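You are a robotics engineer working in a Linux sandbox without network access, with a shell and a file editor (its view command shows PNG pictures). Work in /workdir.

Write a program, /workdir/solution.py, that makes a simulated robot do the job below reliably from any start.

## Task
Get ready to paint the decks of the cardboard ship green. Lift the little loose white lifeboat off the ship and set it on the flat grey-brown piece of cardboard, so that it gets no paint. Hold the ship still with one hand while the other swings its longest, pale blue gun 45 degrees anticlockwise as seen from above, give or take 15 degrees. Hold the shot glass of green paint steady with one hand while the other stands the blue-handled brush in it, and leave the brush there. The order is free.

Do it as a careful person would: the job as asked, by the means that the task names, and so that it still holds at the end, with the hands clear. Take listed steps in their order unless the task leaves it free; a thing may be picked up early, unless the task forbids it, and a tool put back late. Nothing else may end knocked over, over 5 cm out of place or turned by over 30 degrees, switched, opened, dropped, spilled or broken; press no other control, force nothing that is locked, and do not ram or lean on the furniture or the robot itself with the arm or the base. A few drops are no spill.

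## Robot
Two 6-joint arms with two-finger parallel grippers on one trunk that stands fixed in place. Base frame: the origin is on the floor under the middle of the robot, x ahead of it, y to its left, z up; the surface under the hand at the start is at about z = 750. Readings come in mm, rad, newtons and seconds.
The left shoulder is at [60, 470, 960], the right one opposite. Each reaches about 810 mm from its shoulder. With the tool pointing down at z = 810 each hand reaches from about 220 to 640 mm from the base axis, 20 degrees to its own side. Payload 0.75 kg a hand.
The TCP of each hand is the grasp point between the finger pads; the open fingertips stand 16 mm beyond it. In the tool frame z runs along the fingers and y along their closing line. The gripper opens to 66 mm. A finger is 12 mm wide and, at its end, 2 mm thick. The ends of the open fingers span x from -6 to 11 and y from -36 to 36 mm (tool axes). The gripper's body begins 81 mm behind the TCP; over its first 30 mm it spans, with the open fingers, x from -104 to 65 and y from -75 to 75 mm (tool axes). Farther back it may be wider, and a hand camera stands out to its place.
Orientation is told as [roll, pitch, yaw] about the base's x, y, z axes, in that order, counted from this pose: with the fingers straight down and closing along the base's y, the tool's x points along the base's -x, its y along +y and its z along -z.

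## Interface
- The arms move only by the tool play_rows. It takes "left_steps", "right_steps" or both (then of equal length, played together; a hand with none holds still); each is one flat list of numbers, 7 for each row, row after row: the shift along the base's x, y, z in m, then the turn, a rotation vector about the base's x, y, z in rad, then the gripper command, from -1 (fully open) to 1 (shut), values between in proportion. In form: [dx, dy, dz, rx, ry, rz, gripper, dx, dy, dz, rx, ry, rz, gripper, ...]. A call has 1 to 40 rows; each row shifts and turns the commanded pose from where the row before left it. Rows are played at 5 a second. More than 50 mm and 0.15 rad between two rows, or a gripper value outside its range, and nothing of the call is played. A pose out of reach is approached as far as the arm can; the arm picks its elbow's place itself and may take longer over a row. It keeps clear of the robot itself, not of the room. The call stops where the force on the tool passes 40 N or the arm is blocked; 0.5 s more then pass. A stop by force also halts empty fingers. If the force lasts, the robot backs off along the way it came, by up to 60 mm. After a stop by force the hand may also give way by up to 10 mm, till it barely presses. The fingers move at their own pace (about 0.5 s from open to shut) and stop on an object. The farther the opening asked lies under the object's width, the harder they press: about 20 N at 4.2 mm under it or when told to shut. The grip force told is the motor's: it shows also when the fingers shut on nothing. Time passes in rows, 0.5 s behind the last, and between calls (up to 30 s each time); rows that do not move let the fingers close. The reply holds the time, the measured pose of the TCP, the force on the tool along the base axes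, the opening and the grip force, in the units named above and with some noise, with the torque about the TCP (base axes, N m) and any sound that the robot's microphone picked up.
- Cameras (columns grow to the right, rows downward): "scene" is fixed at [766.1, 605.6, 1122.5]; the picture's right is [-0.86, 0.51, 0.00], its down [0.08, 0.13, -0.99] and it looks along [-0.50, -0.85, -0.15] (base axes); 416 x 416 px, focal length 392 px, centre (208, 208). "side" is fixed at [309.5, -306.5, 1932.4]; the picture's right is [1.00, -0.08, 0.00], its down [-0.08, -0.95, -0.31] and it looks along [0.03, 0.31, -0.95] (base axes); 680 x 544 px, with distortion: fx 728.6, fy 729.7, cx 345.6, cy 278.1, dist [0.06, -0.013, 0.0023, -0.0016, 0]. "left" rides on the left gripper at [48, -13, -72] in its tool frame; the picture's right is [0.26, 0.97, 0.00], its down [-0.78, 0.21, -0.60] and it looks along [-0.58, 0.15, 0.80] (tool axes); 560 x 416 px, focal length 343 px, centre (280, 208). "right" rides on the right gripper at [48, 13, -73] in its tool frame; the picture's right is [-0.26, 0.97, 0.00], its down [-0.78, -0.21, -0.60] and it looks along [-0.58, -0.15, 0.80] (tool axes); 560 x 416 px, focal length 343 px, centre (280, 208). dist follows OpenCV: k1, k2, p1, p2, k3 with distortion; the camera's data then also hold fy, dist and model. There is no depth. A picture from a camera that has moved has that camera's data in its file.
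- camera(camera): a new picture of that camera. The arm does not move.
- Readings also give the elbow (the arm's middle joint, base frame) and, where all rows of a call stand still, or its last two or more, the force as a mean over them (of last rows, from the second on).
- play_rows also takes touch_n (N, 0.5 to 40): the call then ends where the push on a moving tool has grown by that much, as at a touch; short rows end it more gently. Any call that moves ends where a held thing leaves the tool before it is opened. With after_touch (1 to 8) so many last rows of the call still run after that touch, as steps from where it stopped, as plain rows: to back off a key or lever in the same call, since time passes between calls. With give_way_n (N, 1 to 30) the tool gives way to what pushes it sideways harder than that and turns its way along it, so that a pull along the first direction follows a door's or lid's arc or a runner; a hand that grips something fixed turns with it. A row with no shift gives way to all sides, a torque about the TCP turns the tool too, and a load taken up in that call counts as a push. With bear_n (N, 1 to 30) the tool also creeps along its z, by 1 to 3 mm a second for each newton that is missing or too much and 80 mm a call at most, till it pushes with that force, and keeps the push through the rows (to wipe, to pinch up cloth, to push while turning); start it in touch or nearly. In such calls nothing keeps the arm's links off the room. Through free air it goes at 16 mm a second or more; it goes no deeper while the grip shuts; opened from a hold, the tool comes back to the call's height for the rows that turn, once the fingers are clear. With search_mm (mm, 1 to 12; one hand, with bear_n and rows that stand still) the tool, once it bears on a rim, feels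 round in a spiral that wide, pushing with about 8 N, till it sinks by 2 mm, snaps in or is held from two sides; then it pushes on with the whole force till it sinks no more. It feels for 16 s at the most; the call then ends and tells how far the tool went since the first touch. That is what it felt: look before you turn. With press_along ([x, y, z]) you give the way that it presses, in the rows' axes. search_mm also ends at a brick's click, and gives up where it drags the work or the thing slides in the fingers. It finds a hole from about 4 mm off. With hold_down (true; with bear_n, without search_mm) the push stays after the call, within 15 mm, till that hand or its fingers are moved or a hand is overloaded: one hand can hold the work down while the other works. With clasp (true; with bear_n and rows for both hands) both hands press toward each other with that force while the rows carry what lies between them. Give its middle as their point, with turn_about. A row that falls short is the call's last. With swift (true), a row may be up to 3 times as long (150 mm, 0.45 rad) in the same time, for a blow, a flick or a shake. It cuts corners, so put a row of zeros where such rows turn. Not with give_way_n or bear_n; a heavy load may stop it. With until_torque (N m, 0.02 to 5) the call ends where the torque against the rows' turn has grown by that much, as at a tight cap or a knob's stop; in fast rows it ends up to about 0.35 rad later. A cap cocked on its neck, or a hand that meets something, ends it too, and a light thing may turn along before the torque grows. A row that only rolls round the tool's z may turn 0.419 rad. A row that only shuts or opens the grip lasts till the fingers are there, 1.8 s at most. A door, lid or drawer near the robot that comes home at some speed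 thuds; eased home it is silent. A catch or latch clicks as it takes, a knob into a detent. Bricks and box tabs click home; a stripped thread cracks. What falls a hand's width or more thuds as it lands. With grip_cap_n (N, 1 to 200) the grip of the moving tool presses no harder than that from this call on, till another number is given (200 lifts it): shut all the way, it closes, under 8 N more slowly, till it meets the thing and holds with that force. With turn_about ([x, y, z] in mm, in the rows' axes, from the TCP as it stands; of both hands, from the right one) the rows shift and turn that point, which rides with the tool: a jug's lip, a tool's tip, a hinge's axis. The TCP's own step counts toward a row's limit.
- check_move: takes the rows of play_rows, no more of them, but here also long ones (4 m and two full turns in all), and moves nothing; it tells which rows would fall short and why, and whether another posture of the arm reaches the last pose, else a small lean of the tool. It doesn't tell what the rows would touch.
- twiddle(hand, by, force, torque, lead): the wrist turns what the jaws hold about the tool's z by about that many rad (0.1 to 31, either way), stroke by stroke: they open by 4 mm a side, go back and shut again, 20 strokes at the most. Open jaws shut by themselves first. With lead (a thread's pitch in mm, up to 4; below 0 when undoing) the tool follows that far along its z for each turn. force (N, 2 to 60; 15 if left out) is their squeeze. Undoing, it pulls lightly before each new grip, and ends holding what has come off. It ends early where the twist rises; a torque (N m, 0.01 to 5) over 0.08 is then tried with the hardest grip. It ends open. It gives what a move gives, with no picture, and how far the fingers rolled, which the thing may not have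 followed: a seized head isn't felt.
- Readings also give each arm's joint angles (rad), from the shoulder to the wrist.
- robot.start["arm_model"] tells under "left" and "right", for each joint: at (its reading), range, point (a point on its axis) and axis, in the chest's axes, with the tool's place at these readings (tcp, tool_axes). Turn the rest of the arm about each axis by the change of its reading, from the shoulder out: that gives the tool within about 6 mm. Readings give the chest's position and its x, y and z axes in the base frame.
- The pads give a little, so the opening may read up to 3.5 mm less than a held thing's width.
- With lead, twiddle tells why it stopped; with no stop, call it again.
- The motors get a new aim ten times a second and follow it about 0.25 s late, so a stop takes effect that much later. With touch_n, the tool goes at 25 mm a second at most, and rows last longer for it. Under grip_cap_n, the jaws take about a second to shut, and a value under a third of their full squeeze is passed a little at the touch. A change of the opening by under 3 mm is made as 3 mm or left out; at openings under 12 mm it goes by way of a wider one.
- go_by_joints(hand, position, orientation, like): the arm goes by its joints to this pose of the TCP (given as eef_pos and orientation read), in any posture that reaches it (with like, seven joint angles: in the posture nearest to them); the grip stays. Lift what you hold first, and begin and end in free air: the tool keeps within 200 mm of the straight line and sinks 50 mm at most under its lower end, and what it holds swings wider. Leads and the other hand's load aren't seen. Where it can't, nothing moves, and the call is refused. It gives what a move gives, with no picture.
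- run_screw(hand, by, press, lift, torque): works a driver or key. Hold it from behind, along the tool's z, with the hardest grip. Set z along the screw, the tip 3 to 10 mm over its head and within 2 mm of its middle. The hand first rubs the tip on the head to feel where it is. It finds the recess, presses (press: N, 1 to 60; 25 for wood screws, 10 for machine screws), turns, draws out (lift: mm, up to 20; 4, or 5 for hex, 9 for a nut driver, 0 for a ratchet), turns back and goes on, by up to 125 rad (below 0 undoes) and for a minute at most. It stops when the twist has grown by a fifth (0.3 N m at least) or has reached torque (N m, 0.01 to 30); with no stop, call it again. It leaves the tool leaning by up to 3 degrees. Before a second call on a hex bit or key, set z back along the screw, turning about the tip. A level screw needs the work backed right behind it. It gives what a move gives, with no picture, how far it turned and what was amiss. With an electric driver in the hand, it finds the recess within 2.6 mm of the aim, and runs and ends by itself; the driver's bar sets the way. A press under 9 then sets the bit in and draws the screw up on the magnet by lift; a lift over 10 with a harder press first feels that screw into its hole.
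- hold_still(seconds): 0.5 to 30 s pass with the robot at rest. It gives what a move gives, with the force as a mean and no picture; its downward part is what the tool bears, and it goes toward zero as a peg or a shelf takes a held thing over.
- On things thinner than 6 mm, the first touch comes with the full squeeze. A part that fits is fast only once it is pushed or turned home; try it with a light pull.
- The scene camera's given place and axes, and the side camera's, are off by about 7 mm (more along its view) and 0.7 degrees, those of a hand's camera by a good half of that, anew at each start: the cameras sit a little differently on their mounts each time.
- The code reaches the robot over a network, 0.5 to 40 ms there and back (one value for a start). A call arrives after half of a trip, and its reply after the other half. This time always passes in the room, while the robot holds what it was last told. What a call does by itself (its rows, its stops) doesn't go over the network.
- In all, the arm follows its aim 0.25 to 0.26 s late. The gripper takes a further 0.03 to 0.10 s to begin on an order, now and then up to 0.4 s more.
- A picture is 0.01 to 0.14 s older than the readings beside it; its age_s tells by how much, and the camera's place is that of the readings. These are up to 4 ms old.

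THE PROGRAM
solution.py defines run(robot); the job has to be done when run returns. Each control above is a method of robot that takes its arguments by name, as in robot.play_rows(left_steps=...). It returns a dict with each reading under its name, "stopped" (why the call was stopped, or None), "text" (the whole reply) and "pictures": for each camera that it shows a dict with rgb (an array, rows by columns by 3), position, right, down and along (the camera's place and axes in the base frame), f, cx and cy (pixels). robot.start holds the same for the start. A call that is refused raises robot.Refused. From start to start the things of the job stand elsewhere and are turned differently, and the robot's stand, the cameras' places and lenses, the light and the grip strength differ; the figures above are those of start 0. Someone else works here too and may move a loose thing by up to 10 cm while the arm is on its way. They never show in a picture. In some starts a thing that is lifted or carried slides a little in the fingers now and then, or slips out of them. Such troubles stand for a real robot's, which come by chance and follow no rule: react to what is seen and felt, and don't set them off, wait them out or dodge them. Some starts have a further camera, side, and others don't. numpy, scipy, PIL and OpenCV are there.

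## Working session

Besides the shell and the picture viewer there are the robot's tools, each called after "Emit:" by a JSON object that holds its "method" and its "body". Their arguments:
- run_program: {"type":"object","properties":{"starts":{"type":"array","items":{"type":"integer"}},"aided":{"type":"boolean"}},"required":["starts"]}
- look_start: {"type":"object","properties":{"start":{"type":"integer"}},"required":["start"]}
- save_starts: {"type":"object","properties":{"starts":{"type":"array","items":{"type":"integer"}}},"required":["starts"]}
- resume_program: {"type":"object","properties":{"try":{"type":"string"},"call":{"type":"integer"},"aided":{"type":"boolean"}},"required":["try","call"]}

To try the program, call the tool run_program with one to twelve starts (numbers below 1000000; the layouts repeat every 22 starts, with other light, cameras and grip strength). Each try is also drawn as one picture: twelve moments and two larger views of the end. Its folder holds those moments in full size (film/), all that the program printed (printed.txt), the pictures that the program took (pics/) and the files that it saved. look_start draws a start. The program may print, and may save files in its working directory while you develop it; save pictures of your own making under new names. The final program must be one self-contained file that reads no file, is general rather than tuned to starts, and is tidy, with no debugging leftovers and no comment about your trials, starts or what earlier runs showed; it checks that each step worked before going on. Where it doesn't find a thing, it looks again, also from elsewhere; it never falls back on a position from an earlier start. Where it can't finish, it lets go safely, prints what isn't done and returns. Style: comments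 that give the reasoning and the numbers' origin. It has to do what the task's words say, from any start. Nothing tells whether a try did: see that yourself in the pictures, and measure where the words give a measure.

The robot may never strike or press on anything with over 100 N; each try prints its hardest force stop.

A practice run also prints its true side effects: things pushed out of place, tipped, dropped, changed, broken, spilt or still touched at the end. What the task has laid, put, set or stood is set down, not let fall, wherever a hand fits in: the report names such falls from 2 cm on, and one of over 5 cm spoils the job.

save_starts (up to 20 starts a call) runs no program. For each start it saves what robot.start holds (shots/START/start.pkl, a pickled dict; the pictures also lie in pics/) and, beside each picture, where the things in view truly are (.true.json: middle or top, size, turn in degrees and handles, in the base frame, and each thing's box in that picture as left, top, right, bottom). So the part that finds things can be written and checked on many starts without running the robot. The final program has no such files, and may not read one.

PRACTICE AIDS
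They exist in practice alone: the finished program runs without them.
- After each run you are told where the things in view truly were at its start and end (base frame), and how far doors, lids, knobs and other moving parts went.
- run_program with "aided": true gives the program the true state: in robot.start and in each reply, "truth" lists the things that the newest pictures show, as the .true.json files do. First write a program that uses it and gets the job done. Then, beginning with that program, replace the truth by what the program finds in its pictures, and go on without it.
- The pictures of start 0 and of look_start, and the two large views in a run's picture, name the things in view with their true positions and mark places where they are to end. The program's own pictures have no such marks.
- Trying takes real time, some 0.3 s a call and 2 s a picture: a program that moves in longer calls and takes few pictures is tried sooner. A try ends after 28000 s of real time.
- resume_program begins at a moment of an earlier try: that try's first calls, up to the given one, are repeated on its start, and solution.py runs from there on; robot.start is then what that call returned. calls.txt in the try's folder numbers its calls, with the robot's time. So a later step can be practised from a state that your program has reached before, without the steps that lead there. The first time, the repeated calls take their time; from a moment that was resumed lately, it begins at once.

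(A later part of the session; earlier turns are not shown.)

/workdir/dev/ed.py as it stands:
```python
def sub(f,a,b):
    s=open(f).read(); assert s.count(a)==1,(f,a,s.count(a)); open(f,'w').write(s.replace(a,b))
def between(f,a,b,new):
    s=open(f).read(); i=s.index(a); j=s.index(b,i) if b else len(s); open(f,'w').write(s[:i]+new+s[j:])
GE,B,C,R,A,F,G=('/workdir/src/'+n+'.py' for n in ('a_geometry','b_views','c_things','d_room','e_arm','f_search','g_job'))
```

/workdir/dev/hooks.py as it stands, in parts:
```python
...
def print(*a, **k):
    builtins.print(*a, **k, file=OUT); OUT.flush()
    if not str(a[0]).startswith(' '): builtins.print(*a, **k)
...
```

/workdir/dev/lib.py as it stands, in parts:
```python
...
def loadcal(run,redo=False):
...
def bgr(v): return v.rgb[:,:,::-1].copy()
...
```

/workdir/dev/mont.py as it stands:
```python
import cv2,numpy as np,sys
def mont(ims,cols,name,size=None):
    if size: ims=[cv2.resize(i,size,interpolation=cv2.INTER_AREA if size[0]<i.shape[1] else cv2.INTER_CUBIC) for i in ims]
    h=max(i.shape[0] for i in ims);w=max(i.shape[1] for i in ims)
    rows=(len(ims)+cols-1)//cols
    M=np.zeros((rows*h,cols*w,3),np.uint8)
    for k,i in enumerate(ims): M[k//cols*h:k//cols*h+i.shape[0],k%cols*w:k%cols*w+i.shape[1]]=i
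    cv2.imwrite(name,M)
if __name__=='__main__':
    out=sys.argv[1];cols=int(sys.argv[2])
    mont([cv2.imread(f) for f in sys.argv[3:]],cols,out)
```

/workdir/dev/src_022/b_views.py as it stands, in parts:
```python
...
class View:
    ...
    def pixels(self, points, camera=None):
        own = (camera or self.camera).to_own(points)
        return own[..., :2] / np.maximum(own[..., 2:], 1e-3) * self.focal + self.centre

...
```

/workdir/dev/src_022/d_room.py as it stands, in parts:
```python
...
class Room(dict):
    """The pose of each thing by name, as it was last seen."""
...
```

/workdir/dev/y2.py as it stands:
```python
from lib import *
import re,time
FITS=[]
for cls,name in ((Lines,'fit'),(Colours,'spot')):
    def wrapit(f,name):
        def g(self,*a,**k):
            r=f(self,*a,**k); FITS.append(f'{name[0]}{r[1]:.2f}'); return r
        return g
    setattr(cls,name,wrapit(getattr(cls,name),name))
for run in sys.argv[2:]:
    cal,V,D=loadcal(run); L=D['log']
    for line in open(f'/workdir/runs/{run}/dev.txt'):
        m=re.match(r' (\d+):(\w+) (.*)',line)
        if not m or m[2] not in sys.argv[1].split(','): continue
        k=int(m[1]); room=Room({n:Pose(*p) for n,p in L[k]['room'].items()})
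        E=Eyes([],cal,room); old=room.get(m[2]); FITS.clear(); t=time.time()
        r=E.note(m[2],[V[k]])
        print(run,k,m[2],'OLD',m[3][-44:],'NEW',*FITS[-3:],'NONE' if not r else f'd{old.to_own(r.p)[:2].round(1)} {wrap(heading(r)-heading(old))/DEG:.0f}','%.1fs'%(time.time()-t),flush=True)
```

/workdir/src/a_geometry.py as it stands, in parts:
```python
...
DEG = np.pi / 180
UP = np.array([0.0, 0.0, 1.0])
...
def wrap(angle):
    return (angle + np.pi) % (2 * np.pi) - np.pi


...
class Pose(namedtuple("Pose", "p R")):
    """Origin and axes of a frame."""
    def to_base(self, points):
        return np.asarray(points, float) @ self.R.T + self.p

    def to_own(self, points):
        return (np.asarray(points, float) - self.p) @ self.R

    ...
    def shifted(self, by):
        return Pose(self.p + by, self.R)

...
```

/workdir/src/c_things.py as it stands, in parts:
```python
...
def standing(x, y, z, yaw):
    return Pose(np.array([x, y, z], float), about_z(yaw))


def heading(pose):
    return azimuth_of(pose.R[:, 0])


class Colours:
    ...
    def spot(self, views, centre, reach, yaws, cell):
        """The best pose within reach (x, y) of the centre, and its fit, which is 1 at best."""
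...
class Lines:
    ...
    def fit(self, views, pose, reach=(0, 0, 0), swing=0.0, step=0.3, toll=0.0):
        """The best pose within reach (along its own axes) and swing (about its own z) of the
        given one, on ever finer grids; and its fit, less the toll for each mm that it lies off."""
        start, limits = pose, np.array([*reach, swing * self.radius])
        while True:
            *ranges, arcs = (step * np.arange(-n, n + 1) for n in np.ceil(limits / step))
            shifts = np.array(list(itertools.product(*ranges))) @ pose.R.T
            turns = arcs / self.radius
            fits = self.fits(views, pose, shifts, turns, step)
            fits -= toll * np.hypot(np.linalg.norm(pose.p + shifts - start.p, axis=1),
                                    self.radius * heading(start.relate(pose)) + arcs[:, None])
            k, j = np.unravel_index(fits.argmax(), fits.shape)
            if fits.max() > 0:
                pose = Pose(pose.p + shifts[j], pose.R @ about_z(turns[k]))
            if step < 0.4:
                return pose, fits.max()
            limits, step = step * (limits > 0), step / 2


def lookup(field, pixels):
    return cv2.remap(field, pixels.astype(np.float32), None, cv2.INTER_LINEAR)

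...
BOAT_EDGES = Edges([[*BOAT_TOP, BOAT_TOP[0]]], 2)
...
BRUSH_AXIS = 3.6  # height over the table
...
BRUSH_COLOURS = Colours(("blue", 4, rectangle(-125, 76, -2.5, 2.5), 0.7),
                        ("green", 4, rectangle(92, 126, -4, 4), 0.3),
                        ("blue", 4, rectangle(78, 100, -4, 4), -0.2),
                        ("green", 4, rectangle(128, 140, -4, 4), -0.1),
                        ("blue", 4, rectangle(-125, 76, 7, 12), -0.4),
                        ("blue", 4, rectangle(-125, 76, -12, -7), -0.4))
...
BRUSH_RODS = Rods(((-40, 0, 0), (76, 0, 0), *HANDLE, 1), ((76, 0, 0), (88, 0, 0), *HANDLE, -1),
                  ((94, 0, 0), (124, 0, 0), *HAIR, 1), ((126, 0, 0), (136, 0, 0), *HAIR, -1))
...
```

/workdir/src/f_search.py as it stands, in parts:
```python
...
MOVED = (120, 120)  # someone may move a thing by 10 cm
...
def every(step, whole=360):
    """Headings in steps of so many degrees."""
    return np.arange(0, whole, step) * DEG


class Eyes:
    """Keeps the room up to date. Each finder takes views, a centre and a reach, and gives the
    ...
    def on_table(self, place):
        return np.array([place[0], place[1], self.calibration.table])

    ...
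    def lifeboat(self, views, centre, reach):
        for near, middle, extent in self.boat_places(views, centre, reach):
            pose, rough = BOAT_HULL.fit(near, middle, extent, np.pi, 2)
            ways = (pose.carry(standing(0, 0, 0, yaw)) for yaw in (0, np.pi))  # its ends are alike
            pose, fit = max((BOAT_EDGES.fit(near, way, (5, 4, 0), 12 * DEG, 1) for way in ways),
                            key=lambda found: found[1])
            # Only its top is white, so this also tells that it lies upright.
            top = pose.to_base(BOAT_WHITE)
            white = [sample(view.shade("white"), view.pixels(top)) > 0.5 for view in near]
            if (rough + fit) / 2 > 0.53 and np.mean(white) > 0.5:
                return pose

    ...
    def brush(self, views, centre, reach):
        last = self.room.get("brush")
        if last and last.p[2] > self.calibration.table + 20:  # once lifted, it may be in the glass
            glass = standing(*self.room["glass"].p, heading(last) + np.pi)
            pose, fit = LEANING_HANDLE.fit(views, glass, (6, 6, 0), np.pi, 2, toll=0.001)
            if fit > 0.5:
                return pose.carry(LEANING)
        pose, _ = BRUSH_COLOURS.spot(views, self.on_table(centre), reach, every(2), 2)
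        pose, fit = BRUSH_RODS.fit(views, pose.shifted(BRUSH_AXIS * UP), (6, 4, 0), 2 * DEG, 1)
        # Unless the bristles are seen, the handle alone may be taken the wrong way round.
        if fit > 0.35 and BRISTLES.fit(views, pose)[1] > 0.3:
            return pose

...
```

Emit:
{"method": "run_program", "body": {"starts": [75,78,81,82,83,84,85,86,87,88,89,90], "aided": true}}

```text
start 75: the program ran to its end; ended at 336 s after 211 calls; force stops 0; side effects: none; picture: runs/023_start75/film.png
truly, at the start (base frame, mm): lifeboat middle [570.0, -118.0, 806.0], turned -90.0 degrees; cardboard test panel middle [228.0, 25.0, 751.0], turned 53.0 degrees; cardboard ship middle [585.0, 34.0, 843.0], turned -96.0 degrees; gun turret middle [593.0, 121.0, 849.0], turned to 0.0 degrees (shut 0.0, open 70.0); shot glass of paint middle [369.0, 161.0, 775.0], turned 179.0 degrees; flat paint brush middle [408.0, -10.0, 754.0], turned 80.0 degrees; red flag middle [584.0, 12.0, 938.0], turned -96.0 degrees
truly, at the end (base frame, mm): lifeboat middle [231.0, 27.0, 757.0], turned -50.0 degrees; cardboard test panel middle [228.0, 25.0, 751.0], turned 53.0 degrees; cardboard ship middle [585.0, 34.0, 843.0], turned -95.0 degrees; gun turret middle [584.0, 118.0, 849.0], turned to 42.0 degrees (shut 0.0, open 70.0); shot glass of paint middle [369.0, 162.0, 775.0], turned 175.0 degrees; flat paint brush middle [317.0, 153.0, 868.0], turned 9.0 degrees; round paint brush middle [465.0, -496.0, 753.0], turned 88.0 degrees; red paint pot cap middle [560.0, -515.0, 798.0], turned -90.0 degrees; empty shot glass middle [540.0, -425.0, 775.0], turned -90.0 degrees; sponge middle [505.0, -325.0, 766.0]; red paint pot middle [560.0, -515.0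, 775.0], turned -90.0 degrees
truly, parts that move: gun turret turns from 0 (shut) to 70 (open) degrees: 0 at the start, -0.1 to 42 on the way, 42 at the end; lamp arm turns from 0 (shut) to 35 (open) degrees: 0 at the start, 0 to 0 on the way, 0 at the end
All steps are done and checked.

start 78: the program ran to its end; ended at 336 s after 215 calls; force stops 0; side effects: none; picture: runs/023_start78/film.png
truly, at the start (base frame, mm): lifeboat middle [570.0, -118.0, 806.0], turned -90.0 degrees; cardboard test panel middle [269.0, -11.0, 751.0], turned -137.0 degrees; cardboard ship middle [585.0, 34.0, 843.0], turned -96.0 degrees; gun turret middle [593.0, 121.0, 849.0], turned to 0.0 degrees (shut 0.0, open 70.0); shot glass of paint middle [447.0, 119.0, 775.0], turned -80.0 degrees; flat paint brush middle [397.0, -104.0, 754.0], turned 85.0 degrees; dryer switch middle [565.0, -716.0, 800.0], slid to -0.0 (shut 0.0, open 22.0); red flag middle [584.0, 12.0, 938.0], turned -96.0 degrees; red paint pot cap middle [560.0, -515.0, 798.0], turned -90.0 degrees; round paint brush middle [465.0, -496.0, 753.0], turned 88.0 degrees; hair dryer middle [586.0, -673.0, 778.0], turned -90.0 degrees; red paint pot middle [560.0, -515.0, 775.0], turned -90.0 degrees; empty shot glass middle [540.0, -425.0, 775.0], turned -90.0 degrees; glue gun trigger middle [571.0, -940.0, 764.0], slid to -0.0 (shut 0.0, open 11.0)
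truly, at the end (base frame, mm): lifeboat middle [266.0, -10.0, 757.0], turned -58.0 degrees; cardboard test panel middle [269.0, -11.0, 751.0], turned -137.0 degrees; cardboard ship middle [585.0, 36.0, 843.0], turned -94.0 degrees; gun turret middle [582.0, 119.0, 849.0], turned to 43.6 degrees (shut 0.0, open 70.0); shot glass of paint middle [449.0, 119.0, 775.0], turned -80.0 degrees; flat paint brush middle [395.0, 121.0, 867.0], turned -4.0 degrees; round paint brush middle [465.0, -496.0, 753.0], turned 88.0 degrees; red paint pot cap middle [560.0, -515.0, 798.0], turned -90.0 degrees; empty shot glass middle [540.0, -425.0, 775.0], turned -90.0 degrees; sponge middle [505.0, -325.0, 766.0]; red paint pot middle [560.0, -515.0, 775.0], turned -90.0 degrees
truly, parts that move: gun turret turns from 0 (shut) to 70 (open) degrees: 0 at the start, 0 to 43.6 on the way, 43.6 at the end; dryer switch slides from 0 (shut) to 22 (open) mm: -0 at the start, -0 to -0 on the way, -0 at the end; glue gun trigger slides from 0 (shut) to 11 (open) mm: -0 at the start, -0 to -0 on the way, -0 at the end; lamp arm turns from 0 (shut) to 35 (open) degrees: 0 at the start, 0 to 0 on the way, 0 at the end
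All steps are done and checked.

start 81: the program ran to its end; ended at 330 s after 210 calls; force stops 0; side effects: none; picture: runs/023_start81/film.png
truly, at the start (base frame, mm): lifeboat middle [570.0, -118.0, 806.0], turned -90.0 degrees; cardboard test panel middle [273.0, -124.0, 751.0], turned -81.0 degrees; cardboard ship middle [585.0, 34.0, 843.0], turned -96.0 degrees; gun turret middle [593.0, 121.0, 849.0], turned to 0.0 degrees (shut 0.0, open 70.0); shot glass of paint middle [375.0, 48.0, 775.0], turned 33.0 degrees; flat paint brush middle [463.0, -129.0, 754.0], turned 91.0 degrees; red flag middle [584.0, 12.0, 938.0], turned -96.0 degrees; sponge middle [505.0, -325.0, 766.0]
truly, at the end (base frame, mm): lifeboat middle [273.0, -125.0, 757.0], turned -66.0 degrees; cardboard test panel middle [273.0, -123.0, 751.0], turned -81.0 degrees; cardboard ship middle [586.0, 34.0, 843.0], turned -95.0 degrees; gun turret middle [583.0, 118.0, 849.0], turned to 43.3 degrees (shut 0.0, open 70.0); shot glass of paint middle [378.0, 48.0, 775.0], turned 34.0 degrees; flat paint brush middle [324.0, 40.0, 867.0], turned 8.0 degrees; round paint brush middle [465.0, -496.0, 753.0], turned 88.0 degrees; red paint pot cap middle [560.0, -515.0, 798.0], turned -90.0 degrees; empty shot glass middle [540.0, -425.0, 775.0], turned -90.0 degrees; red paint pot middle [560.0, -515.0, 775.0], turned -90.0 degrees; sponge middle [505.0, -325.0, 766.0]
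truly, parts that move: gun turret turns from 0 (shut) to 70 (open) degrees: 0 at the start, 0 to 43.3 on the way, 43.3 at the end; dryer switch slides from 0 (shut) to 22 (open) mm: -0 at the start, -0 to -0 on the way, -0 at the end; lamp arm turns from 0 (shut) to 35 (open) degrees: 0 at the start, 0 to 0 on the way, 0 at the end
All steps are done and checked.

start 82: the program ran to its end; ended at 409 s after 266 calls; force stops 0; side effects: none; picture: runs/023_start82/film.png
truly, at the start (base frame, mm): lifeboat middle [520.0, -118.0, 806.0], turned -90.0 degrees; cardboard test panel middle [255.0, -182.0, 751.0], turned -40.0 degrees; cardboard ship middle [535.0, 34.0, 843.0], turned -96.0 degrees; gun turret middle [543.0, 121.0, 849.0], turned to 0.0 degrees (shut 0.0, open 70.0); shot glass of paint middle [402.0, 130.0, 775.0], turned -58.0 degrees; flat paint brush middle [383.0, -61.0, 754.0], turned 89.0 degrees; red flag middle [534.0, 12.0, 938.0], turned -96.0 degrees; sponge middle [455.0, -325.0, 766.0]
truly, at the end (base frame, mm): lifeboat middle [254.0, -184.0, 757.0], turned -74.0 degrees; cardboard test panel middle [255.0, -182.0, 751.0], turned -40.0 degrees; cardboard ship middle [534.0, 34.0, 843.0], turned -97.0 degrees; gun turret middle [534.0, 118.0, 849.0], turned to 43.7 degrees (shut 0.0, open 70.0); shot glass of paint middle [404.0, 130.0, 775.0], turned -58.0 degrees; flat paint brush middle [350.0, 121.0, 868.0], turned 10.0 degrees; round paint brush middle [415.0, -496.0, 753.0], turned 88.0 degrees; red paint pot cap middle [510.0, -515.0, 798.0], turned -90.0 degrees; empty shot glass middle [490.0, -425.0, 775.0], turned -90.0 degrees; red paint pot middle [510.0, -515.0, 775.0], turned -90.0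 degrees; sponge middle [455.0, -325.0, 766.0]; dryer switch middle [515.0, -716.0, 800.0], slid to -0.0 (shut 0.0, open 22.0); grey paint pot cap middle [620.0, -500.0, 798.0], turned -90.0 degrees; rinse jar middle [590.0, -360.0, 792.0], turned -90.0 degrees
truly, parts that move: gun turret turns from 0 (shut) to 70 (open) degrees: 0 at the start, -0.1 to 43.7 on the way, 43.7 at the end; dryer switch slides from 0 (shut) to 22 (open) mm: -0 at the start, -0 to -0 on the way, -0 at the end; lamp arm turns from 0 (shut) to 35 (open) degrees: 0 at the start, 0 to 0 on the way, 0 at the end
Trouble: the brush is never where it was seen before
All steps are done and checked.

start 83: the program ran to its end; ended at 356 s after 230 calls; force stops 0; side effects: none; picture: runs/023_start83/film.png
truly, at the start (base frame, mm): lifeboat middle [570.0, -118.0, 806.0], turned -90.0 degrees; cardboard test panel middle [258.0, 78.0, 751.0], turned 65.0 degrees; cardboard ship middle [585.0, 34.0, 843.0], turned -96.0 degrees; gun turret middle [593.0, 121.0, 849.0], turned to 0.0 degrees (shut 0.0, open 70.0); shot glass of paint middle [398.0, 113.0, 775.0], turned -75.0 degrees; flat paint brush middle [444.0, -147.0, 754.0], turned 76.0 degrees; red flag middle [584.0, 12.0, 938.0], turned -96.0 degrees
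truly, at the end (base frame, mm): lifeboat middle [254.0, 79.0, 757.0], turned -58.0 degrees; cardboard test panel middle [258.0, 78.0, 751.0], turned 65.0 degrees; cardboard ship middle [583.0, 34.0, 843.0], turned -97.0 degrees; gun turret middle [583.0, 118.0, 849.0], turned to 42.2 degrees (shut 0.0, open 70.0); shot glass of paint middle [401.0, 113.0, 775.0], turned -75.0 degrees; flat paint brush middle [347.0, 107.0, 868.0], turned 6.0 degrees; round paint brush middle [465.0, -496.0, 753.0], turned 88.0 degrees; red paint pot cap middle [560.0, -515.0, 798.0], turned -90.0 degrees; empty shot glass middle [540.0, -425.0, 775.0], turned -90.0 degrees; red paint pot middle [560.0, -515.0, 775.0], turned -90.0 degrees; sponge middle [505.0, -325.0, 766.0]
truly, parts that move: gun turret turns from 0 (shut) to 70 (open) degrees: 0 at the start, -0.3 to 42.2 on the way, 42.2 at the end; lamp arm turns from 0 (shut) to 35 (open) degrees: 0 at the start, 0 to 0 on the way, 0 at the end; dryer switch slides from 0 (shut) to 22 (open) mm: -0 at the start, -0 to -0 on the way, -0 at the end
All steps are done and checked.

start 84: the program ran to its end; ended at 335 s after 211 calls; force stops 0; side effects: none; picture: runs/023_start84/film.png
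truly, at the start (base frame, mm): lifeboat middle [520.0, -168.0, 806.0], turned -90.0 degrees; cardboard test panel middle [279.0, -201.0, 751.0], turned 27.0 degrees; cardboard ship middle [535.0, -16.0, 843.0], turned -96.0 degrees; gun turret middle [543.0, 71.0, 849.0], turned to 0.0 degrees (shut 0.0, open 70.0); shot glass of paint middle [352.0, 37.0, 775.0], turned -4.0 degrees; flat paint brush middle [410.0, -163.0, 754.0], turned 83.0 degrees; red flag middle [534.0, -38.0, 938.0], turned -96.0 degrees; sponge middle [455.0, -375.0, 766.0]
truly, at the end (base frame, mm): lifeboat middle [280.0, -198.0, 757.0], turned -72.0 degrees; cardboard test panel middle [279.0, -201.0, 751.0], turned 27.0 degrees; cardboard ship middle [535.0, -15.0, 843.0], turned -96.0 degrees; gun turret middle [533.0, 69.0, 849.0], turned to 43.7 degrees (shut 0.0, open 70.0); shot glass of paint middle [354.0, 36.0, 775.0], turned -3.0 degrees; flat paint brush middle [301.0, 37.0, 867.0], turned -1.0 degrees; round paint brush middle [415.0, -546.0, 753.0], turned 88.0 degrees; red paint pot cap middle [510.0, -565.0, 798.0], turned -90.0 degrees; empty shot glass middle [490.0, -475.0, 775.0], turned -90.0 degrees; sponge middle [455.0, -375.0, 766.0]; red paint pot middle [510.0, -565.0, 775.0], turned -90.0 degrees; rinse jar middle [590.0, -410.0, 792.0], turned -90.0 degrees; lamp arm middle [634.0, 369.0, 1353.0], turned to 0.0 degrees (shut 0.0, open 35.0); grey paint pot cap middle [620.0, -550.0, 798.0], turned -90.0 degrees
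truly, parts that move: gun turret turns from 0 (shut) to 70 (open) degrees: 0 at the start, -0.7 to 43.9 on the way, 43.7 at the end; lamp arm turns from 0 (shut) to 35 (open) degrees: 0 at the start, 0 to 0 on the way, 0 at the end
All steps are done and checked.

start 85: the program ran to its end; ended at 340 s after 212 calls; force stops 0; side effects: none; picture: runs/023_start85/film.png
truly, at the start (base frame, mm): lifeboat middle [520.0, -118.0, 806.0], turned -90.0 degrees; cardboard test panel middle [228.0, 76.0, 751.0], turned -20.0 degrees; cardboard ship middle [535.0, 34.0, 843.0], turned -96.0 degrees; gun turret middle [543.0, 121.0, 849.0], turned to 0.0 degrees (shut 0.0, open 70.0); shot glass of paint middle [393.0, 155.0, 775.0], turned -23.0 degrees; flat paint brush middle [409.0, -113.0, 754.0], turned 83.0 degrees; red flag middle [534.0, 12.0, 938.0], turned -96.0 degrees; sponge middle [455.0, -325.0, 766.0]; lamp arm middle [634.0, 418.0, 1353.0], turned to 0.0 degrees (shut 0.0, open 35.0)
truly, at the end (base frame, mm): lifeboat middle [226.0, 75.0, 757.0], turned -56.0 degrees; cardboard test panel middle [228.0, 76.0, 751.0], turned -20.0 degrees; cardboard ship middle [536.0, 34.0, 843.0], turned -96.0 degrees; gun turret middle [534.0, 118.0, 849.0], turned to 43.6 degrees (shut 0.0, open 70.0); shot glass of paint middle [396.0, 154.0, 775.0], turned -22.0 degrees; flat paint brush middle [343.0, 147.0, 868.0], turned 8.0 degrees; round paint brush middle [415.0, -496.0, 753.0], turned 88.0 degrees; red paint pot cap middle [510.0, -515.0, 798.0], turned -90.0 degrees; empty shot glass middle [490.0, -425.0, 775.0], turned -90.0 degrees; red paint pot middle [510.0, -515.0, 775.0], turned -90.0 degrees; sponge middle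 [455.0, -325.0, 766.0]; lamp arm middle [634.0, 418.0, 1353.0], turned to 0.0 degrees (shut 0.0, open 35.0); grey paint pot cap middle [620.0, -500.0, 798.0], turned -90.0 degrees; rinse jar middle [590.0, -360.0, 792.0], turned -90.0 degrees
truly, parts that move: gun turret turns from 0 (shut) to 70 (open) degrees: 0 at the start, 0 to 43.6 on the way, 43.6 at the end; lamp arm turns from 0 (shut) to 35 (open) degrees: 0 at the start, 0 to 0 on the way, 0 at the end
All steps are done and checked.

start 86: the program ran to its end; ended at 337 s after 214 calls; force stops 0; side effects: none; picture: runs/023_start86/film.png
truly, at the start (base frame, mm): lifeboat middle [520.0, -168.0, 806.0], turned -90.0 degrees; cardboard test panel middle [282.0, 43.0, 751.0], turned -41.0 degrees; cardboard ship middle [535.0, -16.0, 843.0], turned -96.0 degrees; gun turret middle [543.0, 71.0, 849.0], turned to 0.0 degrees (shut 0.0, open 70.0); shot glass of paint middle [396.0, 84.0, 775.0], turned -161.0 degrees; flat paint brush middle [409.0, -163.0, 754.0], turned 83.0 degrees; red flag middle [534.0, -38.0, 938.0], turned -96.0 degrees; dryer switch middle [515.0, -766.0, 800.0], slid to -0.0 (shut 0.0, open 22.0); red paint pot cap middle [510.0, -565.0, 798.0], turned -90.0 degrees; round paint brush middle [415.0, -546.0, 753.0], turned 88.0 degrees; red paint pot middle [510.0, -565.0, 775.0], turned -90.0 degrees; hair dryer middle [536.0, -723.0, 778.0], turned -90.0 degrees; empty shot glass middle [490.0, -475.0, 775.0], turned -90.0 degrees; grey paint pot cap middle [620.0, -550.0, 798.0], turned -90.0 degrees; grey paint pot middle [620.0, -550.0, 775.0], turned -90.0 degrees
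truly, at the end (base frame, mm): lifeboat middle [281.0, 40.0, 757.0], turned -57.0 degrees; cardboard test panel middle [282.0, 42.0, 751.0], turned -41.0 degrees; cardboard ship middle [534.0, -15.0, 843.0], turned -96.0 degrees; gun turret middle [532.0, 69.0, 849.0], turned to 41.1 degrees (shut 0.0, open 70.0); shot glass of paint middle [400.0, 84.0, 775.0], turned -160.0 degrees; flat paint brush middle [347.0, 83.0, 867.0], turned 0.0 degrees; round paint brush middle [415.0, -546.0, 753.0], turned 88.0 degrees; red paint pot cap middle [510.0, -565.0, 798.0], turned -90.0 degrees; empty shot glass middle [490.0, -475.0, 775.0], turned -90.0 degrees; sponge middle [455.0, -375.0, 766.0]; red paint pot middle [510.0, -565.0, 775.0], turned -90.0 degrees; rinse jar middle [590.0, -410.0, 792.0], turned -90.0 degrees; lamp arm middle [634.0, 368.0, 1353.0], turned to 0.0 degrees (shut 0.0, open 35.0); grey paint pot cap middle [620.0, -550.0, 798.0], turned -90.0 degrees
truly, parts that move: gun turret turns from 0 (shut) to 70 (open) degrees: 0 at the start, -0.3 to 41.1 on the way, 41.1 at the end; dryer switch slides from 0 (shut) to 22 (open) mm: -0 at the start, -0 to -0 on the way, -0 at the end; lamp arm turns from 0 (shut) to 35 (open) degrees: 0 at the start, 0 to 0 on the way, 0 at the end
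All steps are done and checked.

start 87: the program ran to its end; ended at 328 s after 210 calls; force stops 0; side effects: none; picture: runs/023_start87/film.png
truly, at the start (base frame, mm): lifeboat middle [570.0, -118.0, 806.0], turned -90.0 degrees; cardboard test panel middle [259.0, -48.0, 751.0], turned -15.0 degrees; cardboard ship middle [585.0, 34.0, 843.0], turned -96.0 degrees; gun turret middle [593.0, 121.0, 849.0], turned to 0.0 degrees (shut 0.0, open 70.0); shot glass of paint middle [336.0, 94.0, 775.0], turned 99.0 degrees; flat paint brush middle [338.0, -172.0, 754.0], turned 7.0 degrees; red flag middle [584.0, 12.0, 938.0], turned -96.0 degrees
truly, at the end (base frame, mm): lifeboat middle [259.0, -50.0, 757.0], turned -58.0 degrees; cardboard test panel middle [259.0, -48.0, 751.0], turned -15.0 degrees; cardboard ship middle [586.0, 34.0, 843.0], turned -95.0 degrees; gun turret middle [583.0, 117.0, 849.0], turned to 44.8 degrees (shut 0.0, open 70.0); shot glass of paint middle [339.0, 93.0, 775.0], turned 100.0 degrees; flat paint brush middle [287.0, 83.0, 868.0], turned 10.0 degrees; round paint brush middle [465.0, -496.0, 753.0], turned 88.0 degrees; red paint pot cap middle [560.0, -515.0, 798.0], turned -90.0 degrees; empty shot glass middle [540.0, -425.0, 775.0], turned -90.0 degrees; red paint pot middle [560.0, -515.0, 775.0], turned -90.0 degrees; sponge middle [505.0, -325.0, 766.0]
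truly, parts that move: gun turret turns from 0 (shut) to 70 (open) degrees: 0 at the start, 0 to 44.8 on the way, 44.8 at the end; lamp arm turns from 0 (shut) to 35 (open) degrees: 0 at the start, 0 to 0 on the way, 0 at the end; dryer switch slides from 0 (shut) to 22 (open) mm: -0 at the start, -0 to -0 on the way, -0 at the end
All steps are done and checked.

start 88: the program ran to its end; ended at 338 s after 212 calls; force stops 0; side effects: none; picture: runs/023_start88/film.png
truly, at the start (base frame, mm): lifeboat middle [570.0, -118.0, 806.0], turned -90.0 degrees; cardboard test panel middle [235.0, 43.0, 751.0], turned -88.0 degrees; cardboard ship middle [585.0, 34.0, 843.0], turned -96.0 degrees; gun turret middle [593.0, 121.0, 849.0], turned to 0.0 degrees (shut 0.0, open 70.0); shot glass of paint middle [416.0, 53.0, 775.0], turned -105.0 degrees; flat paint brush middle [459.0, -113.0, 754.0], turned 83.0 degrees; red flag middle [584.0, 12.0, 938.0], turned -96.0 degrees
truly, at the end (base frame, mm): lifeboat middle [231.0, 40.0, 757.0], turned -53.0 degrees; cardboard test panel middle [236.0, 44.0, 751.0], turned -88.0 degrees; cardboard ship middle [586.0, 34.0, 843.0], turned -96.0 degrees; gun turret middle [584.0, 118.0, 849.0], turned to 44.3 degrees (shut 0.0, open 70.0); shot glass of paint middle [419.0, 51.0, 775.0], turned -104.0 degrees; flat paint brush middle [366.0, 47.0, 868.0], turned 6.0 degrees; round paint brush middle [465.0, -496.0, 753.0], turned 88.0 degrees; red paint pot cap middle [560.0, -515.0, 798.0], turned -90.0 degrees; empty shot glass middle [540.0, -425.0, 775.0], turned -90.0 degrees; red paint pot middle [560.0, -515.0, 775.0], turned -90.0 degrees; sponge middle [505.0, -325.0, 766.0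]
truly, parts that move: gun turret turns from 0 (shut) to 70 (open) degrees: 0 at the start, -0.2 to 44.3 on the way, 44.3 at the end; lamp arm turns from 0 (shut) to 35 (open) degrees: 0 at the start, 0 to 0 on the way, 0 at the end
All steps are done and checked.

start 89: the program ran to its end; ended at 346 s after 222 calls; force stops 0; side effects: none; picture: runs/023_start89/film.png
truly, at the start (base frame, mm): lifeboat middle [570.0, -168.0, 806.0], turned -90.0 degrees; cardboard test panel middle [295.0, -187.0, 751.0], turned -91.0 degrees; cardboard ship middle [585.0, -16.0, 843.0], turned -96.0 degrees; gun turret middle [593.0, 71.0, 849.0], turned to 0.0 degrees (shut 0.0, open 70.0); shot glass of paint middle [409.0, 24.0, 775.0], turned -75.0 degrees; flat paint brush middle [429.0, -181.0, 754.0], turned 87.0 degrees; red flag middle [584.0, -38.0, 938.0], turned -96.0 degrees; dryer switch middle [565.0, -766.0, 800.0], slid to -0.0 (shut 0.0, open 22.0); round paint brush middle [465.0, -546.0, 753.0], turned 88.0 degrees; red paint pot cap middle [560.0, -565.0, 798.0], turned -90.0 degrees; red paint pot middle [560.0, -565.0, 775.0], turned -90.0 degrees; hair dryer middle [586.0, -723.0, 778.0], turned -90.0 degrees
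truly, at the end (base frame, mm): lifeboat middle [291.0, -188.0, 757.0], turned -72.0 degrees; cardboard test panel middle [294.0, -187.0, 751.0], turned -91.0 degrees; cardboard ship middle [586.0, -16.0, 843.0], turned -96.0 degrees; gun turret middle [584.0, 68.0, 849.0], turned to 42.4 degrees (shut 0.0, open 70.0); shot glass of paint middle [413.0, 23.0, 775.0], turned -75.0 degrees; flat paint brush middle [361.0, 45.0, 863.0], turned -23.0 degrees; round paint brush middle [465.0, -546.0, 753.0], turned 88.0 degrees; red paint pot cap middle [560.0, -565.0, 798.0], turned -90.0 degrees; sponge middle [505.0, -375.0, 766.0]; empty shot glass middle [540.0, -475.0, 775.0], turned -90.0 degrees; red paint pot middle [560.0, -565.0, 775.0], turned -90.0 degrees
truly, parts that move: gun turret turns from 0 (shut) to 70 (open) degrees: 0 at the start, -0.6 to 42.4 on the way, 42.4 at the end; dryer switch slides from 0 (shut) to 22 (open) mm: -0 at the start, -0 to -0 on the way, -0 at the end; lamp arm turns from 0 (shut) to 35 (open) degrees: 0 at the start, 0 to 0 on the way, 0 at the end
All steps are done and checked.

start 90: the program ran to its end; ended at 360 s after 224 calls; force stops 0; side effects: none; picture: runs/023_start90/film.png
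truly, at the start (base frame, mm): lifeboat middle [570.0, -118.0, 806.0], turned -90.0 degrees; cardboard test panel middle [256.0, 12.0, 751.0], turned 101.0 degrees; cardboard ship middle [585.0, 34.0, 843.0], turned -96.0 degrees; gun turret middle [593.0, 121.0, 849.0], turned to 0.0 degrees (shut 0.0, open 70.0); shot glass of paint middle [391.0, 107.0, 775.0], turned 154.0 degrees; flat paint brush middle [327.0, -146.0, 754.0], turned 3.0 degrees; red flag middle [584.0, 12.0, 938.0], turned -96.0 degrees
truly, at the end (base frame, mm): lifeboat middle [253.0, 12.0, 757.0], turned -57.0 degrees; cardboard test panel middle [256.0, 12.0, 751.0], turned 101.0 degrees; cardboard ship middle [584.0, 34.0, 843.0], turned -96.0 degrees; gun turret middle [582.0, 118.0, 849.0], turned to 42.9 degrees (shut 0.0, open 70.0); shot glass of paint middle [393.0, 106.0, 775.0], turned 154.0 degrees; flat paint brush middle [340.0, 101.0, 868.0], turned 7.0 degrees; round paint brush middle [465.0, -496.0, 753.0], turned 88.0 degrees; red paint pot cap middle [560.0, -515.0, 798.0], turned -90.0 degrees; empty shot glass middle [540.0, -425.0, 775.0], turned -90.0 degrees; red paint pot middle [560.0, -515.0, 775.0], turned -90.0 degrees; sponge middle [505.0, -325.0, 766.0]
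truly, parts that move: gun turret turns from 0 (shut) to 70 (open) degrees: 0 at the start, 0 to 43.2 on the way, 42.9 at the end; dryer switch slides from 0 (shut) to 22 (open) mm: -0 at the start, -0 to -0 on the way, -0 at the end; lamp arm turns from 0 (shut) to 35 (open) degrees: 0 at the start, 0 to 0 on the way, 0 at the end
All steps are done and checked.
```

```bash
cd /workdir; tail -n +14 runs/023_start82/dev.txt | cut -c1-140; echo; tail -n 18 runs/023_start89/dev.txt; grep -h "brush_shift\|brush_turn" runs/023_*/dev.txt | paste - -
```

```text
 17:tower f0.83 d[-0.   0.3] 0
 approach right [ 0.4 -0.3  0.6] bias [0. 0. 0.] legs 0.6 0.6 1.6 0.8 0.8
 hold ship 21.8
 18:gun f0.36 s0.36 f0.24 f0.76 f0.76 d[-0.2 -2.3] -1
 approach left [ 0.1  0.3 -0.1] bias [-0.3  0.  -0.5] legs 1.1 0.4 0.3 0.4 0.4
 19:gun f0.62 f0.65 f0.66 d[0.6 0.4] -0
 20:brush s0.58 f0.67 f0.86 d[-0.1 -0.4] 0
 21:brush s0.55 f0.19 NONE
 22:brush s0.60 f0.67 f0.86 d[-0.1 -0.2] 0
 23:brush s0.54 f0.18 NONE
 24:brush s0.60 f0.66 f0.87 d[0.4 0.1] 0
 25:brush s0.55 f0.19 NONE
 26:brush s0.60 f0.66 f0.86 d[-0.3  0.1] 0
 27:brush s0.55 f0.20 NONE
 28:brush s0.59 f0.67 f0.87 d[0.2 0.1] -0
 29:brush s0.55 f0.19 NONE
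 30:brush s0.60 f0.67 f0.88 d[-0.1 -0.2] 0
Trouble: the brush is never where it was seen before
 31:brush s0.64 f0.66 f0.84 d[0.4 0.1] 0
 32:brush s0.55 f0.20 NONE
 33:brush s0.59 f0.66 f0.83 d[-0.8  0.1] 0
 34:brush s0.55 f0.66 f0.75 d[ 4.  -0.8] 0
 approach right [-0.1 -1.1  0.6] bias [-0.2 -0.   0.1] legs 1.4 1.4 1.0 1.3 1.3
 hold brush 6.4
 hold brush 6.4
 35:glass s0.70 f0.76 d[1. 2.] 0
 approach left [-0.  -0.2 -0.9] bias [-0.3 -0.2 -0.2] legs 1.1 2.0 3.1 0.9 0.9
 hold glass 38.7
 hold brush 6.4
 36:brush_turn 0.6
 approach right [-0.7 -0.2 -0.5] bias [0.2 0.2 0.1] legs 1.8 1.5 0.7 0.9 0.9
 37:brush_shift f0.50 [ 2.7  1.1 -1.3]
 approach right [0.6 0.8 1.1] bias [0.2 0.2 0.1] legs 2.1 1.0 1.8 1.5 1.5
 39:brush f0.72 d[ 7.1 -4.7] 5
All steps are done and checked.

 18:gun f0.36 s0.36 f0.21 f0.84 f0.84 d[ 0.5 -1.8] -1
 approach left [ 0.1 -0.5 -0.8] bias [0.7 0.1 0.7] legs 3.2 2.2 0.2 1.0 1.0
 19:gun f0.53 s0.60 f0.24 f0.68 f0.68 d[-0.1  0.3] -2
 20:brush s0.61 f0.66 f0.69 d[-0.4 -0. ] 0
 21:brush s0.50 f0.64 f0.70 d[ 3.5 -0.6] 0
 approach right [0.7 0.2 0.7] bias [-0.3 -0.  -0.2] legs 1.0 0.4 1.3 3.0 3.0
 hold brush 6.3
 hold brush 6.3
 22:glass s0.92 f0.79 d[0.2 2.5] 0
 approach left [ 0.2  0.3 -0.9] bias [ 0.6  0.2 -0. ] legs 1.3 2.8 2.1 2.7 2.7
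 hold glass 38.9
 hold brush 6.3
 23:brush_turn -0.8
 approach right [-0.3 -0.1  0.1] bias [-0.1  0.  -0.3] legs 1.0 4.3 1.1 0.3 0.3
 24:brush_shift f0.50 [-0.3 -0.7  0.2]
 approach right [-0.2 -0.6 -0.9] bias [-0.1  0.  -0.3] legs 1.1 2.0 1.5 2.1 2.1
 26:brush f0.74 d[ 5.6 18.6] -12
All steps are done and checked.
 22:brush_turn 0.8	 23:brush_shift f0.50 [ 0.5  1.1 -0.6]
 23:brush_turn -3.5	 24:brush_shift f0.50 [ 2.3 -0.4 -1.2]
 22:brush_turn 0.5	 23:brush_shift f0.49 [ 1.   0.  -0.5]
 36:brush_turn 0.6	 37:brush_shift f0.50 [ 2.7  1.1 -1.3]
 25:brush_turn -0.4	 26:brush_shift f0.47 [-0.4  0.7  0.1]
 22:brush_turn 0.5	 23:brush_shift f0.49 [-1.3 -0.7  0.7]
 22:brush_turn -0.4	 23:brush_shift f0.47 [ 0.7 -0.4 -0.2]
 22:brush_turn -0.6	 23:brush_shift f0.51 [ 0.7 -1.1 -0.4]
 22:brush_turn -1.7	 23:brush_shift f0.47 [ 1.9 -1.4 -0.3]
 22:brush_turn 0.3	 23:brush_shift f0.48 [-1.1  1.9  0.3]
 23:brush_turn -0.8	 24:brush_shift f0.50 [-0.3 -0.7  0.2]
 24:brush_turn -1.6	 25:brush_shift f0.50 [ 1.7 -0.7 -0.8]
```

View /workdir/runs/023_start89/film.png

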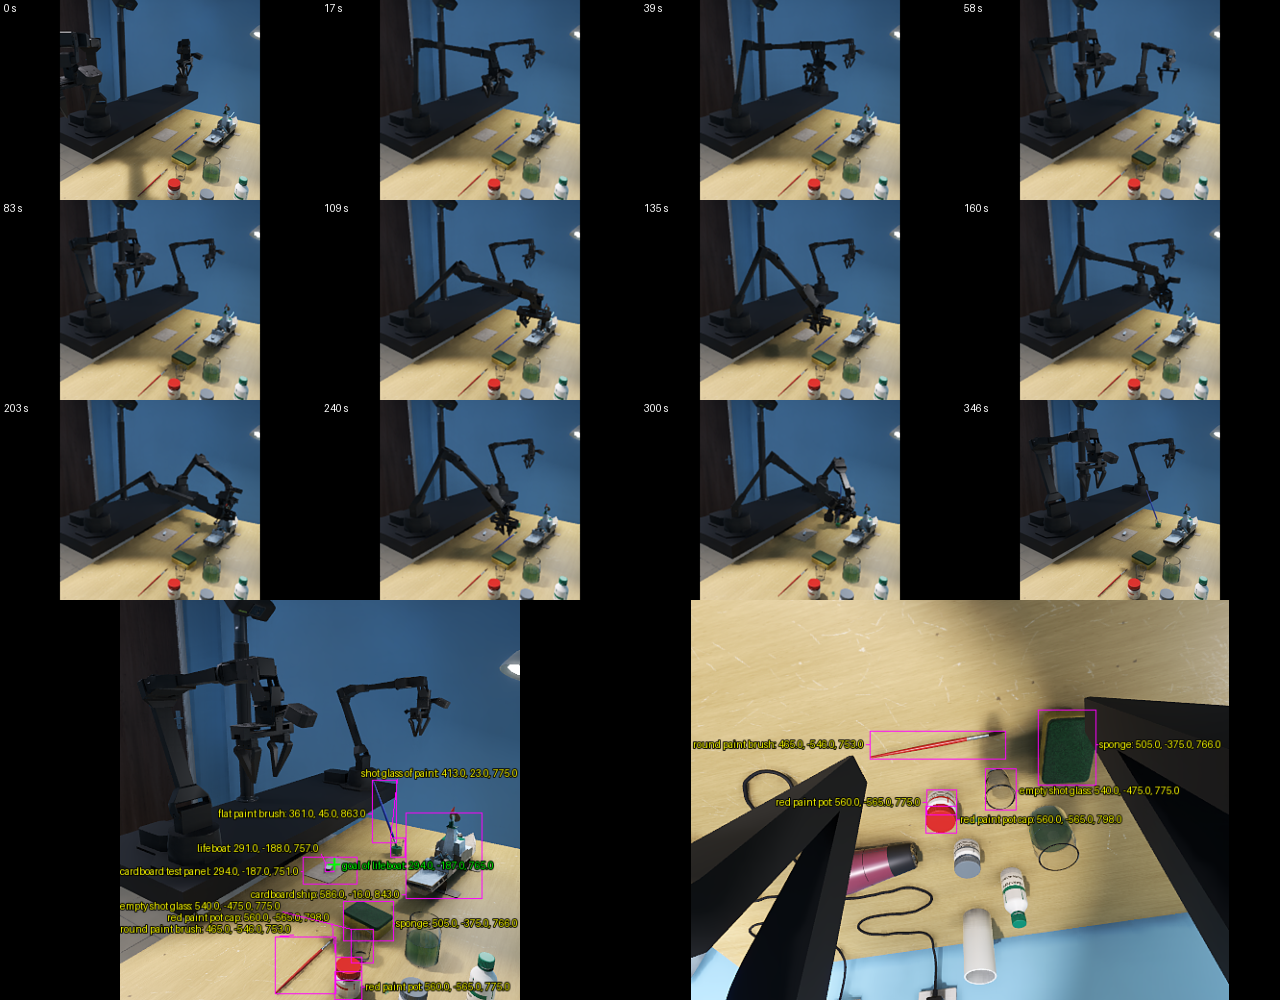

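```bash
cd /workdir/dev; cat > z1.py <<'EOF'
from lib import *
cal,V,D=loadcal('023_start82'); L=D['log']
ims=[]
for k in (20,21,34):
    v=V[k]; im=bgr(v); room=Room({n:Pose(*p) for n,p in L[k]['room'].items()}); E=Eyes([],cal,room)
    b=room['brush']
    pose,r=BRUSH_COLOURS.spot([v],E.on_table(b.p),MOVED,every(2),2)
    p2,fit=BRUSH_RODS.fit([v], pose.shifted(BRUSH_AXIS * UP), (6, 4, 0), 2 * DEG, 1)
    print(k,r,b.to_own(pose.p),wrap(heading(pose)-heading(b))/DEG,fit,BRUSH_RODS.fit([v],b,(6,4,0),2*DEG,1)[1])
    for P,c in ((b,(0,255,255)),(p2,(0,0,255))):
        for u in v.pixels(P.to_base([(x,0,0) for x in (-127,-40,0,76,92,126)])): cv2.circle(im,tuple(int(x) for x in u.round().clip(-999,999)),3,c,-1)
    ims.append(im)
mont(ims,3,'../view/a.png')
EOF
python -W ignore z1.py
```

```text
20 0.5817834138870239 [ 1.95  2.05 -4.15] -0.6311365545990955 0.6674592340799034 0.6679327224537432
21 0.5489806532859802 [104.06  -1.9   -3.96] -2.8415154061321384 0.19878096954398233 0.6602156954231918
34 0.5444202423095703 [106.06  -1.86  -3.85] -2.8415154061321384 0.19718463515746384 0.6633146651215336
```

View /workdir/view/a.png

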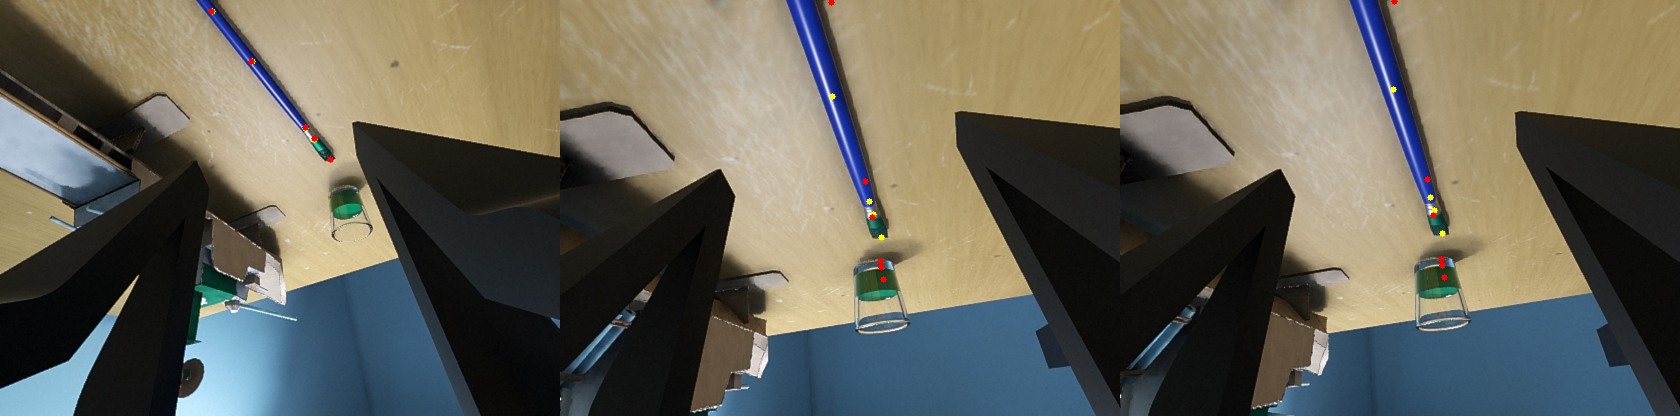

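```bash
cd /workdir/dev; grep NONE ../runs/0{16,17,18,20,21,22,23}_*/dev.txt | cut -c9-140 | grep -v start82; python - <<'EOF'
from ed import *
sub(C,'''            limits, step = step * (limits > 0), step / 2
''','''            limits, step = step * (limits > 0), step / 2

    def best_fit(self, views, guesses, *limits):
        return max((self.fit(views, pose, *limits) for pose in guesses), key=lambda found: found[1])
''')
sub(F,'''            pose, fit = max((BOAT_EDGES.fit(near, way, (5, 4, 0), 12 * DEG, 1) for way in ways),
                            key=lambda found: found[1])
''','''            pose, fit = BOAT_EDGES.best_fit(near, ways, (5, 4, 0), 12 * DEG, 1)
''')
sub(F,'''        pose, _ = BRUSH_COLOURS.spot(views, self.on_table(centre), reach, every(2), 2)
        pose, fit = BRUSH_RODS.fit(views, pose.shifted(BRUSH_AXIS * UP), (6, 4, 0), 2 * DEG, 1)
''','''        spot, _ = BRUSH_COLOURS.spot(views, self.on_table(centre), reach, every(2), 2)
        # By its colour, the paint in the glass may pass for the bristles: try the last place too.
        guesses = (standing(*self.on_table(guess.p) + BRUSH_AXIS * UP, heading(guess))
                   for guess in filter(None, (spot, last)))
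        pose, fit = BRUSH_RODS.best_fit(views, guesses, (6, 4, 0), 2 * DEG, 1)
''')
EOF
python -W ignore y2.py brush 023_start82 | cut -c1-150
```

```text
016_start13/dev.txt: 17:gun f0.29 s0.36 f0.23 f0.22 f0.25 NONE
016_start13/dev.txt: 19:gun f0.20 s0.38 f0.16 f0.21 f0.23 NONE
016_start13/dev.txt: 21:gun f0.20 s0.39 f0.16 f0.23 f0.24 NONE
016_start26/dev.txt: 19:brush s0.52 f0.17 NONE
018_start48/dev.txt: 19:brush s0.50 f0.16 NONE
022_start70/dev.txt: 19:brush s0.52 f0.18 NONE
022_start75/dev.txt: 14:lifeboat f0.00 f0.00 f0.00 s0.72 f0.43 f0.42 f0.40 NONE
023_start90/dev.txt: 20:brush s0.35 f0.64 f0.00 NONE
023_start82 20 brush OLD s0.58 f0.67 f0.86 d[-0.1 -0.4] 0 NEW f0.67 f0.67 f0.86 d[-0.3 -0.4] 0 1.0s
023_start82 21 brush OLD s0.55 f0.19 NONE NEW f0.20 f0.66 f0.72 d[ 4.  -0.7] 0 1.1s
023_start82 22 brush OLD s0.60 f0.67 f0.86 d[-0.1 -0.2] 0 NEW f0.67 f0.67 f0.86 d[-0.2 -0. ] 0 1.1s
023_start82 23 brush OLD s0.54 f0.18 NONE NEW f0.18 f0.65 f0.72 d[ 3.  -0.5] 0 1.2s
023_start82 24 brush OLD s0.60 f0.66 f0.87 d[0.4 0.1] 0 NEW f0.66 f0.66 f0.87 d[-0.2  0.3] 0 1.2s
023_start82 25 brush OLD s0.55 f0.19 NONE NEW f0.20 f0.66 f0.78 d[ 1.5 -0.5] 0 1.0s
023_start82 26 brush OLD s0.60 f0.66 f0.86 d[-0.3  0.1] 0 NEW f0.66 f0.66 f0.86 d[-0.6  0.1] 0 1.0s
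023_start82 27 brush OLD s0.55 f0.20 NONE NEW f0.20 f0.66 f0.72 d[ 3.  -0.5] 0 0.9s
023_start82 28 brush OLD s0.59 f0.67 f0.87 d[0.2 0.1] -0 NEW f0.67 f0.67 f0.87 d[-0.5 -0. ] 0 1.1s
023_start82 29 brush OLD s0.55 f0.19 NONE NEW f0.66 f0.66 f0.76 d[ 2.8 -0.8] 0 1.1s
023_start82 30 brush OLD s0.60 f0.67 f0.88 d[-0.1 -0.2] 0 NEW f0.67 f0.67 f0.88 d[-0.7  0. ] 0 1.0s
023_start82 31 brush OLD s0.64 f0.66 f0.84 d[0.4 0.1] 0 NEW f0.66 f0.66 f0.84 d[-0.   0.3] 0 1.0s
023_start82 32 brush OLD s0.55 f0.20 NONE NEW f0.20 f0.66 f0.75 d[ 2.5 -0.5] 0 1.0s
023_start82 33 brush OLD s0.59 f0.66 f0.83 d[-0.8  0.1] 0 NEW f0.66 f0.66 f0.83 d[-1.1  0.1] 0 1.0s
023_start82 34 brush OLD s0.55 f0.66 f0.75 d[ 4.  -0.8] 0 NEW f0.20 f0.66 f0.78 d[ 2.5 -0.8] 0 1.0s
023_start82 39 brush OLD f0.72 d[ 7.1 -4.7] 5 NEW f0.65 d[ 8.9 20.4] -17 0.1s
```

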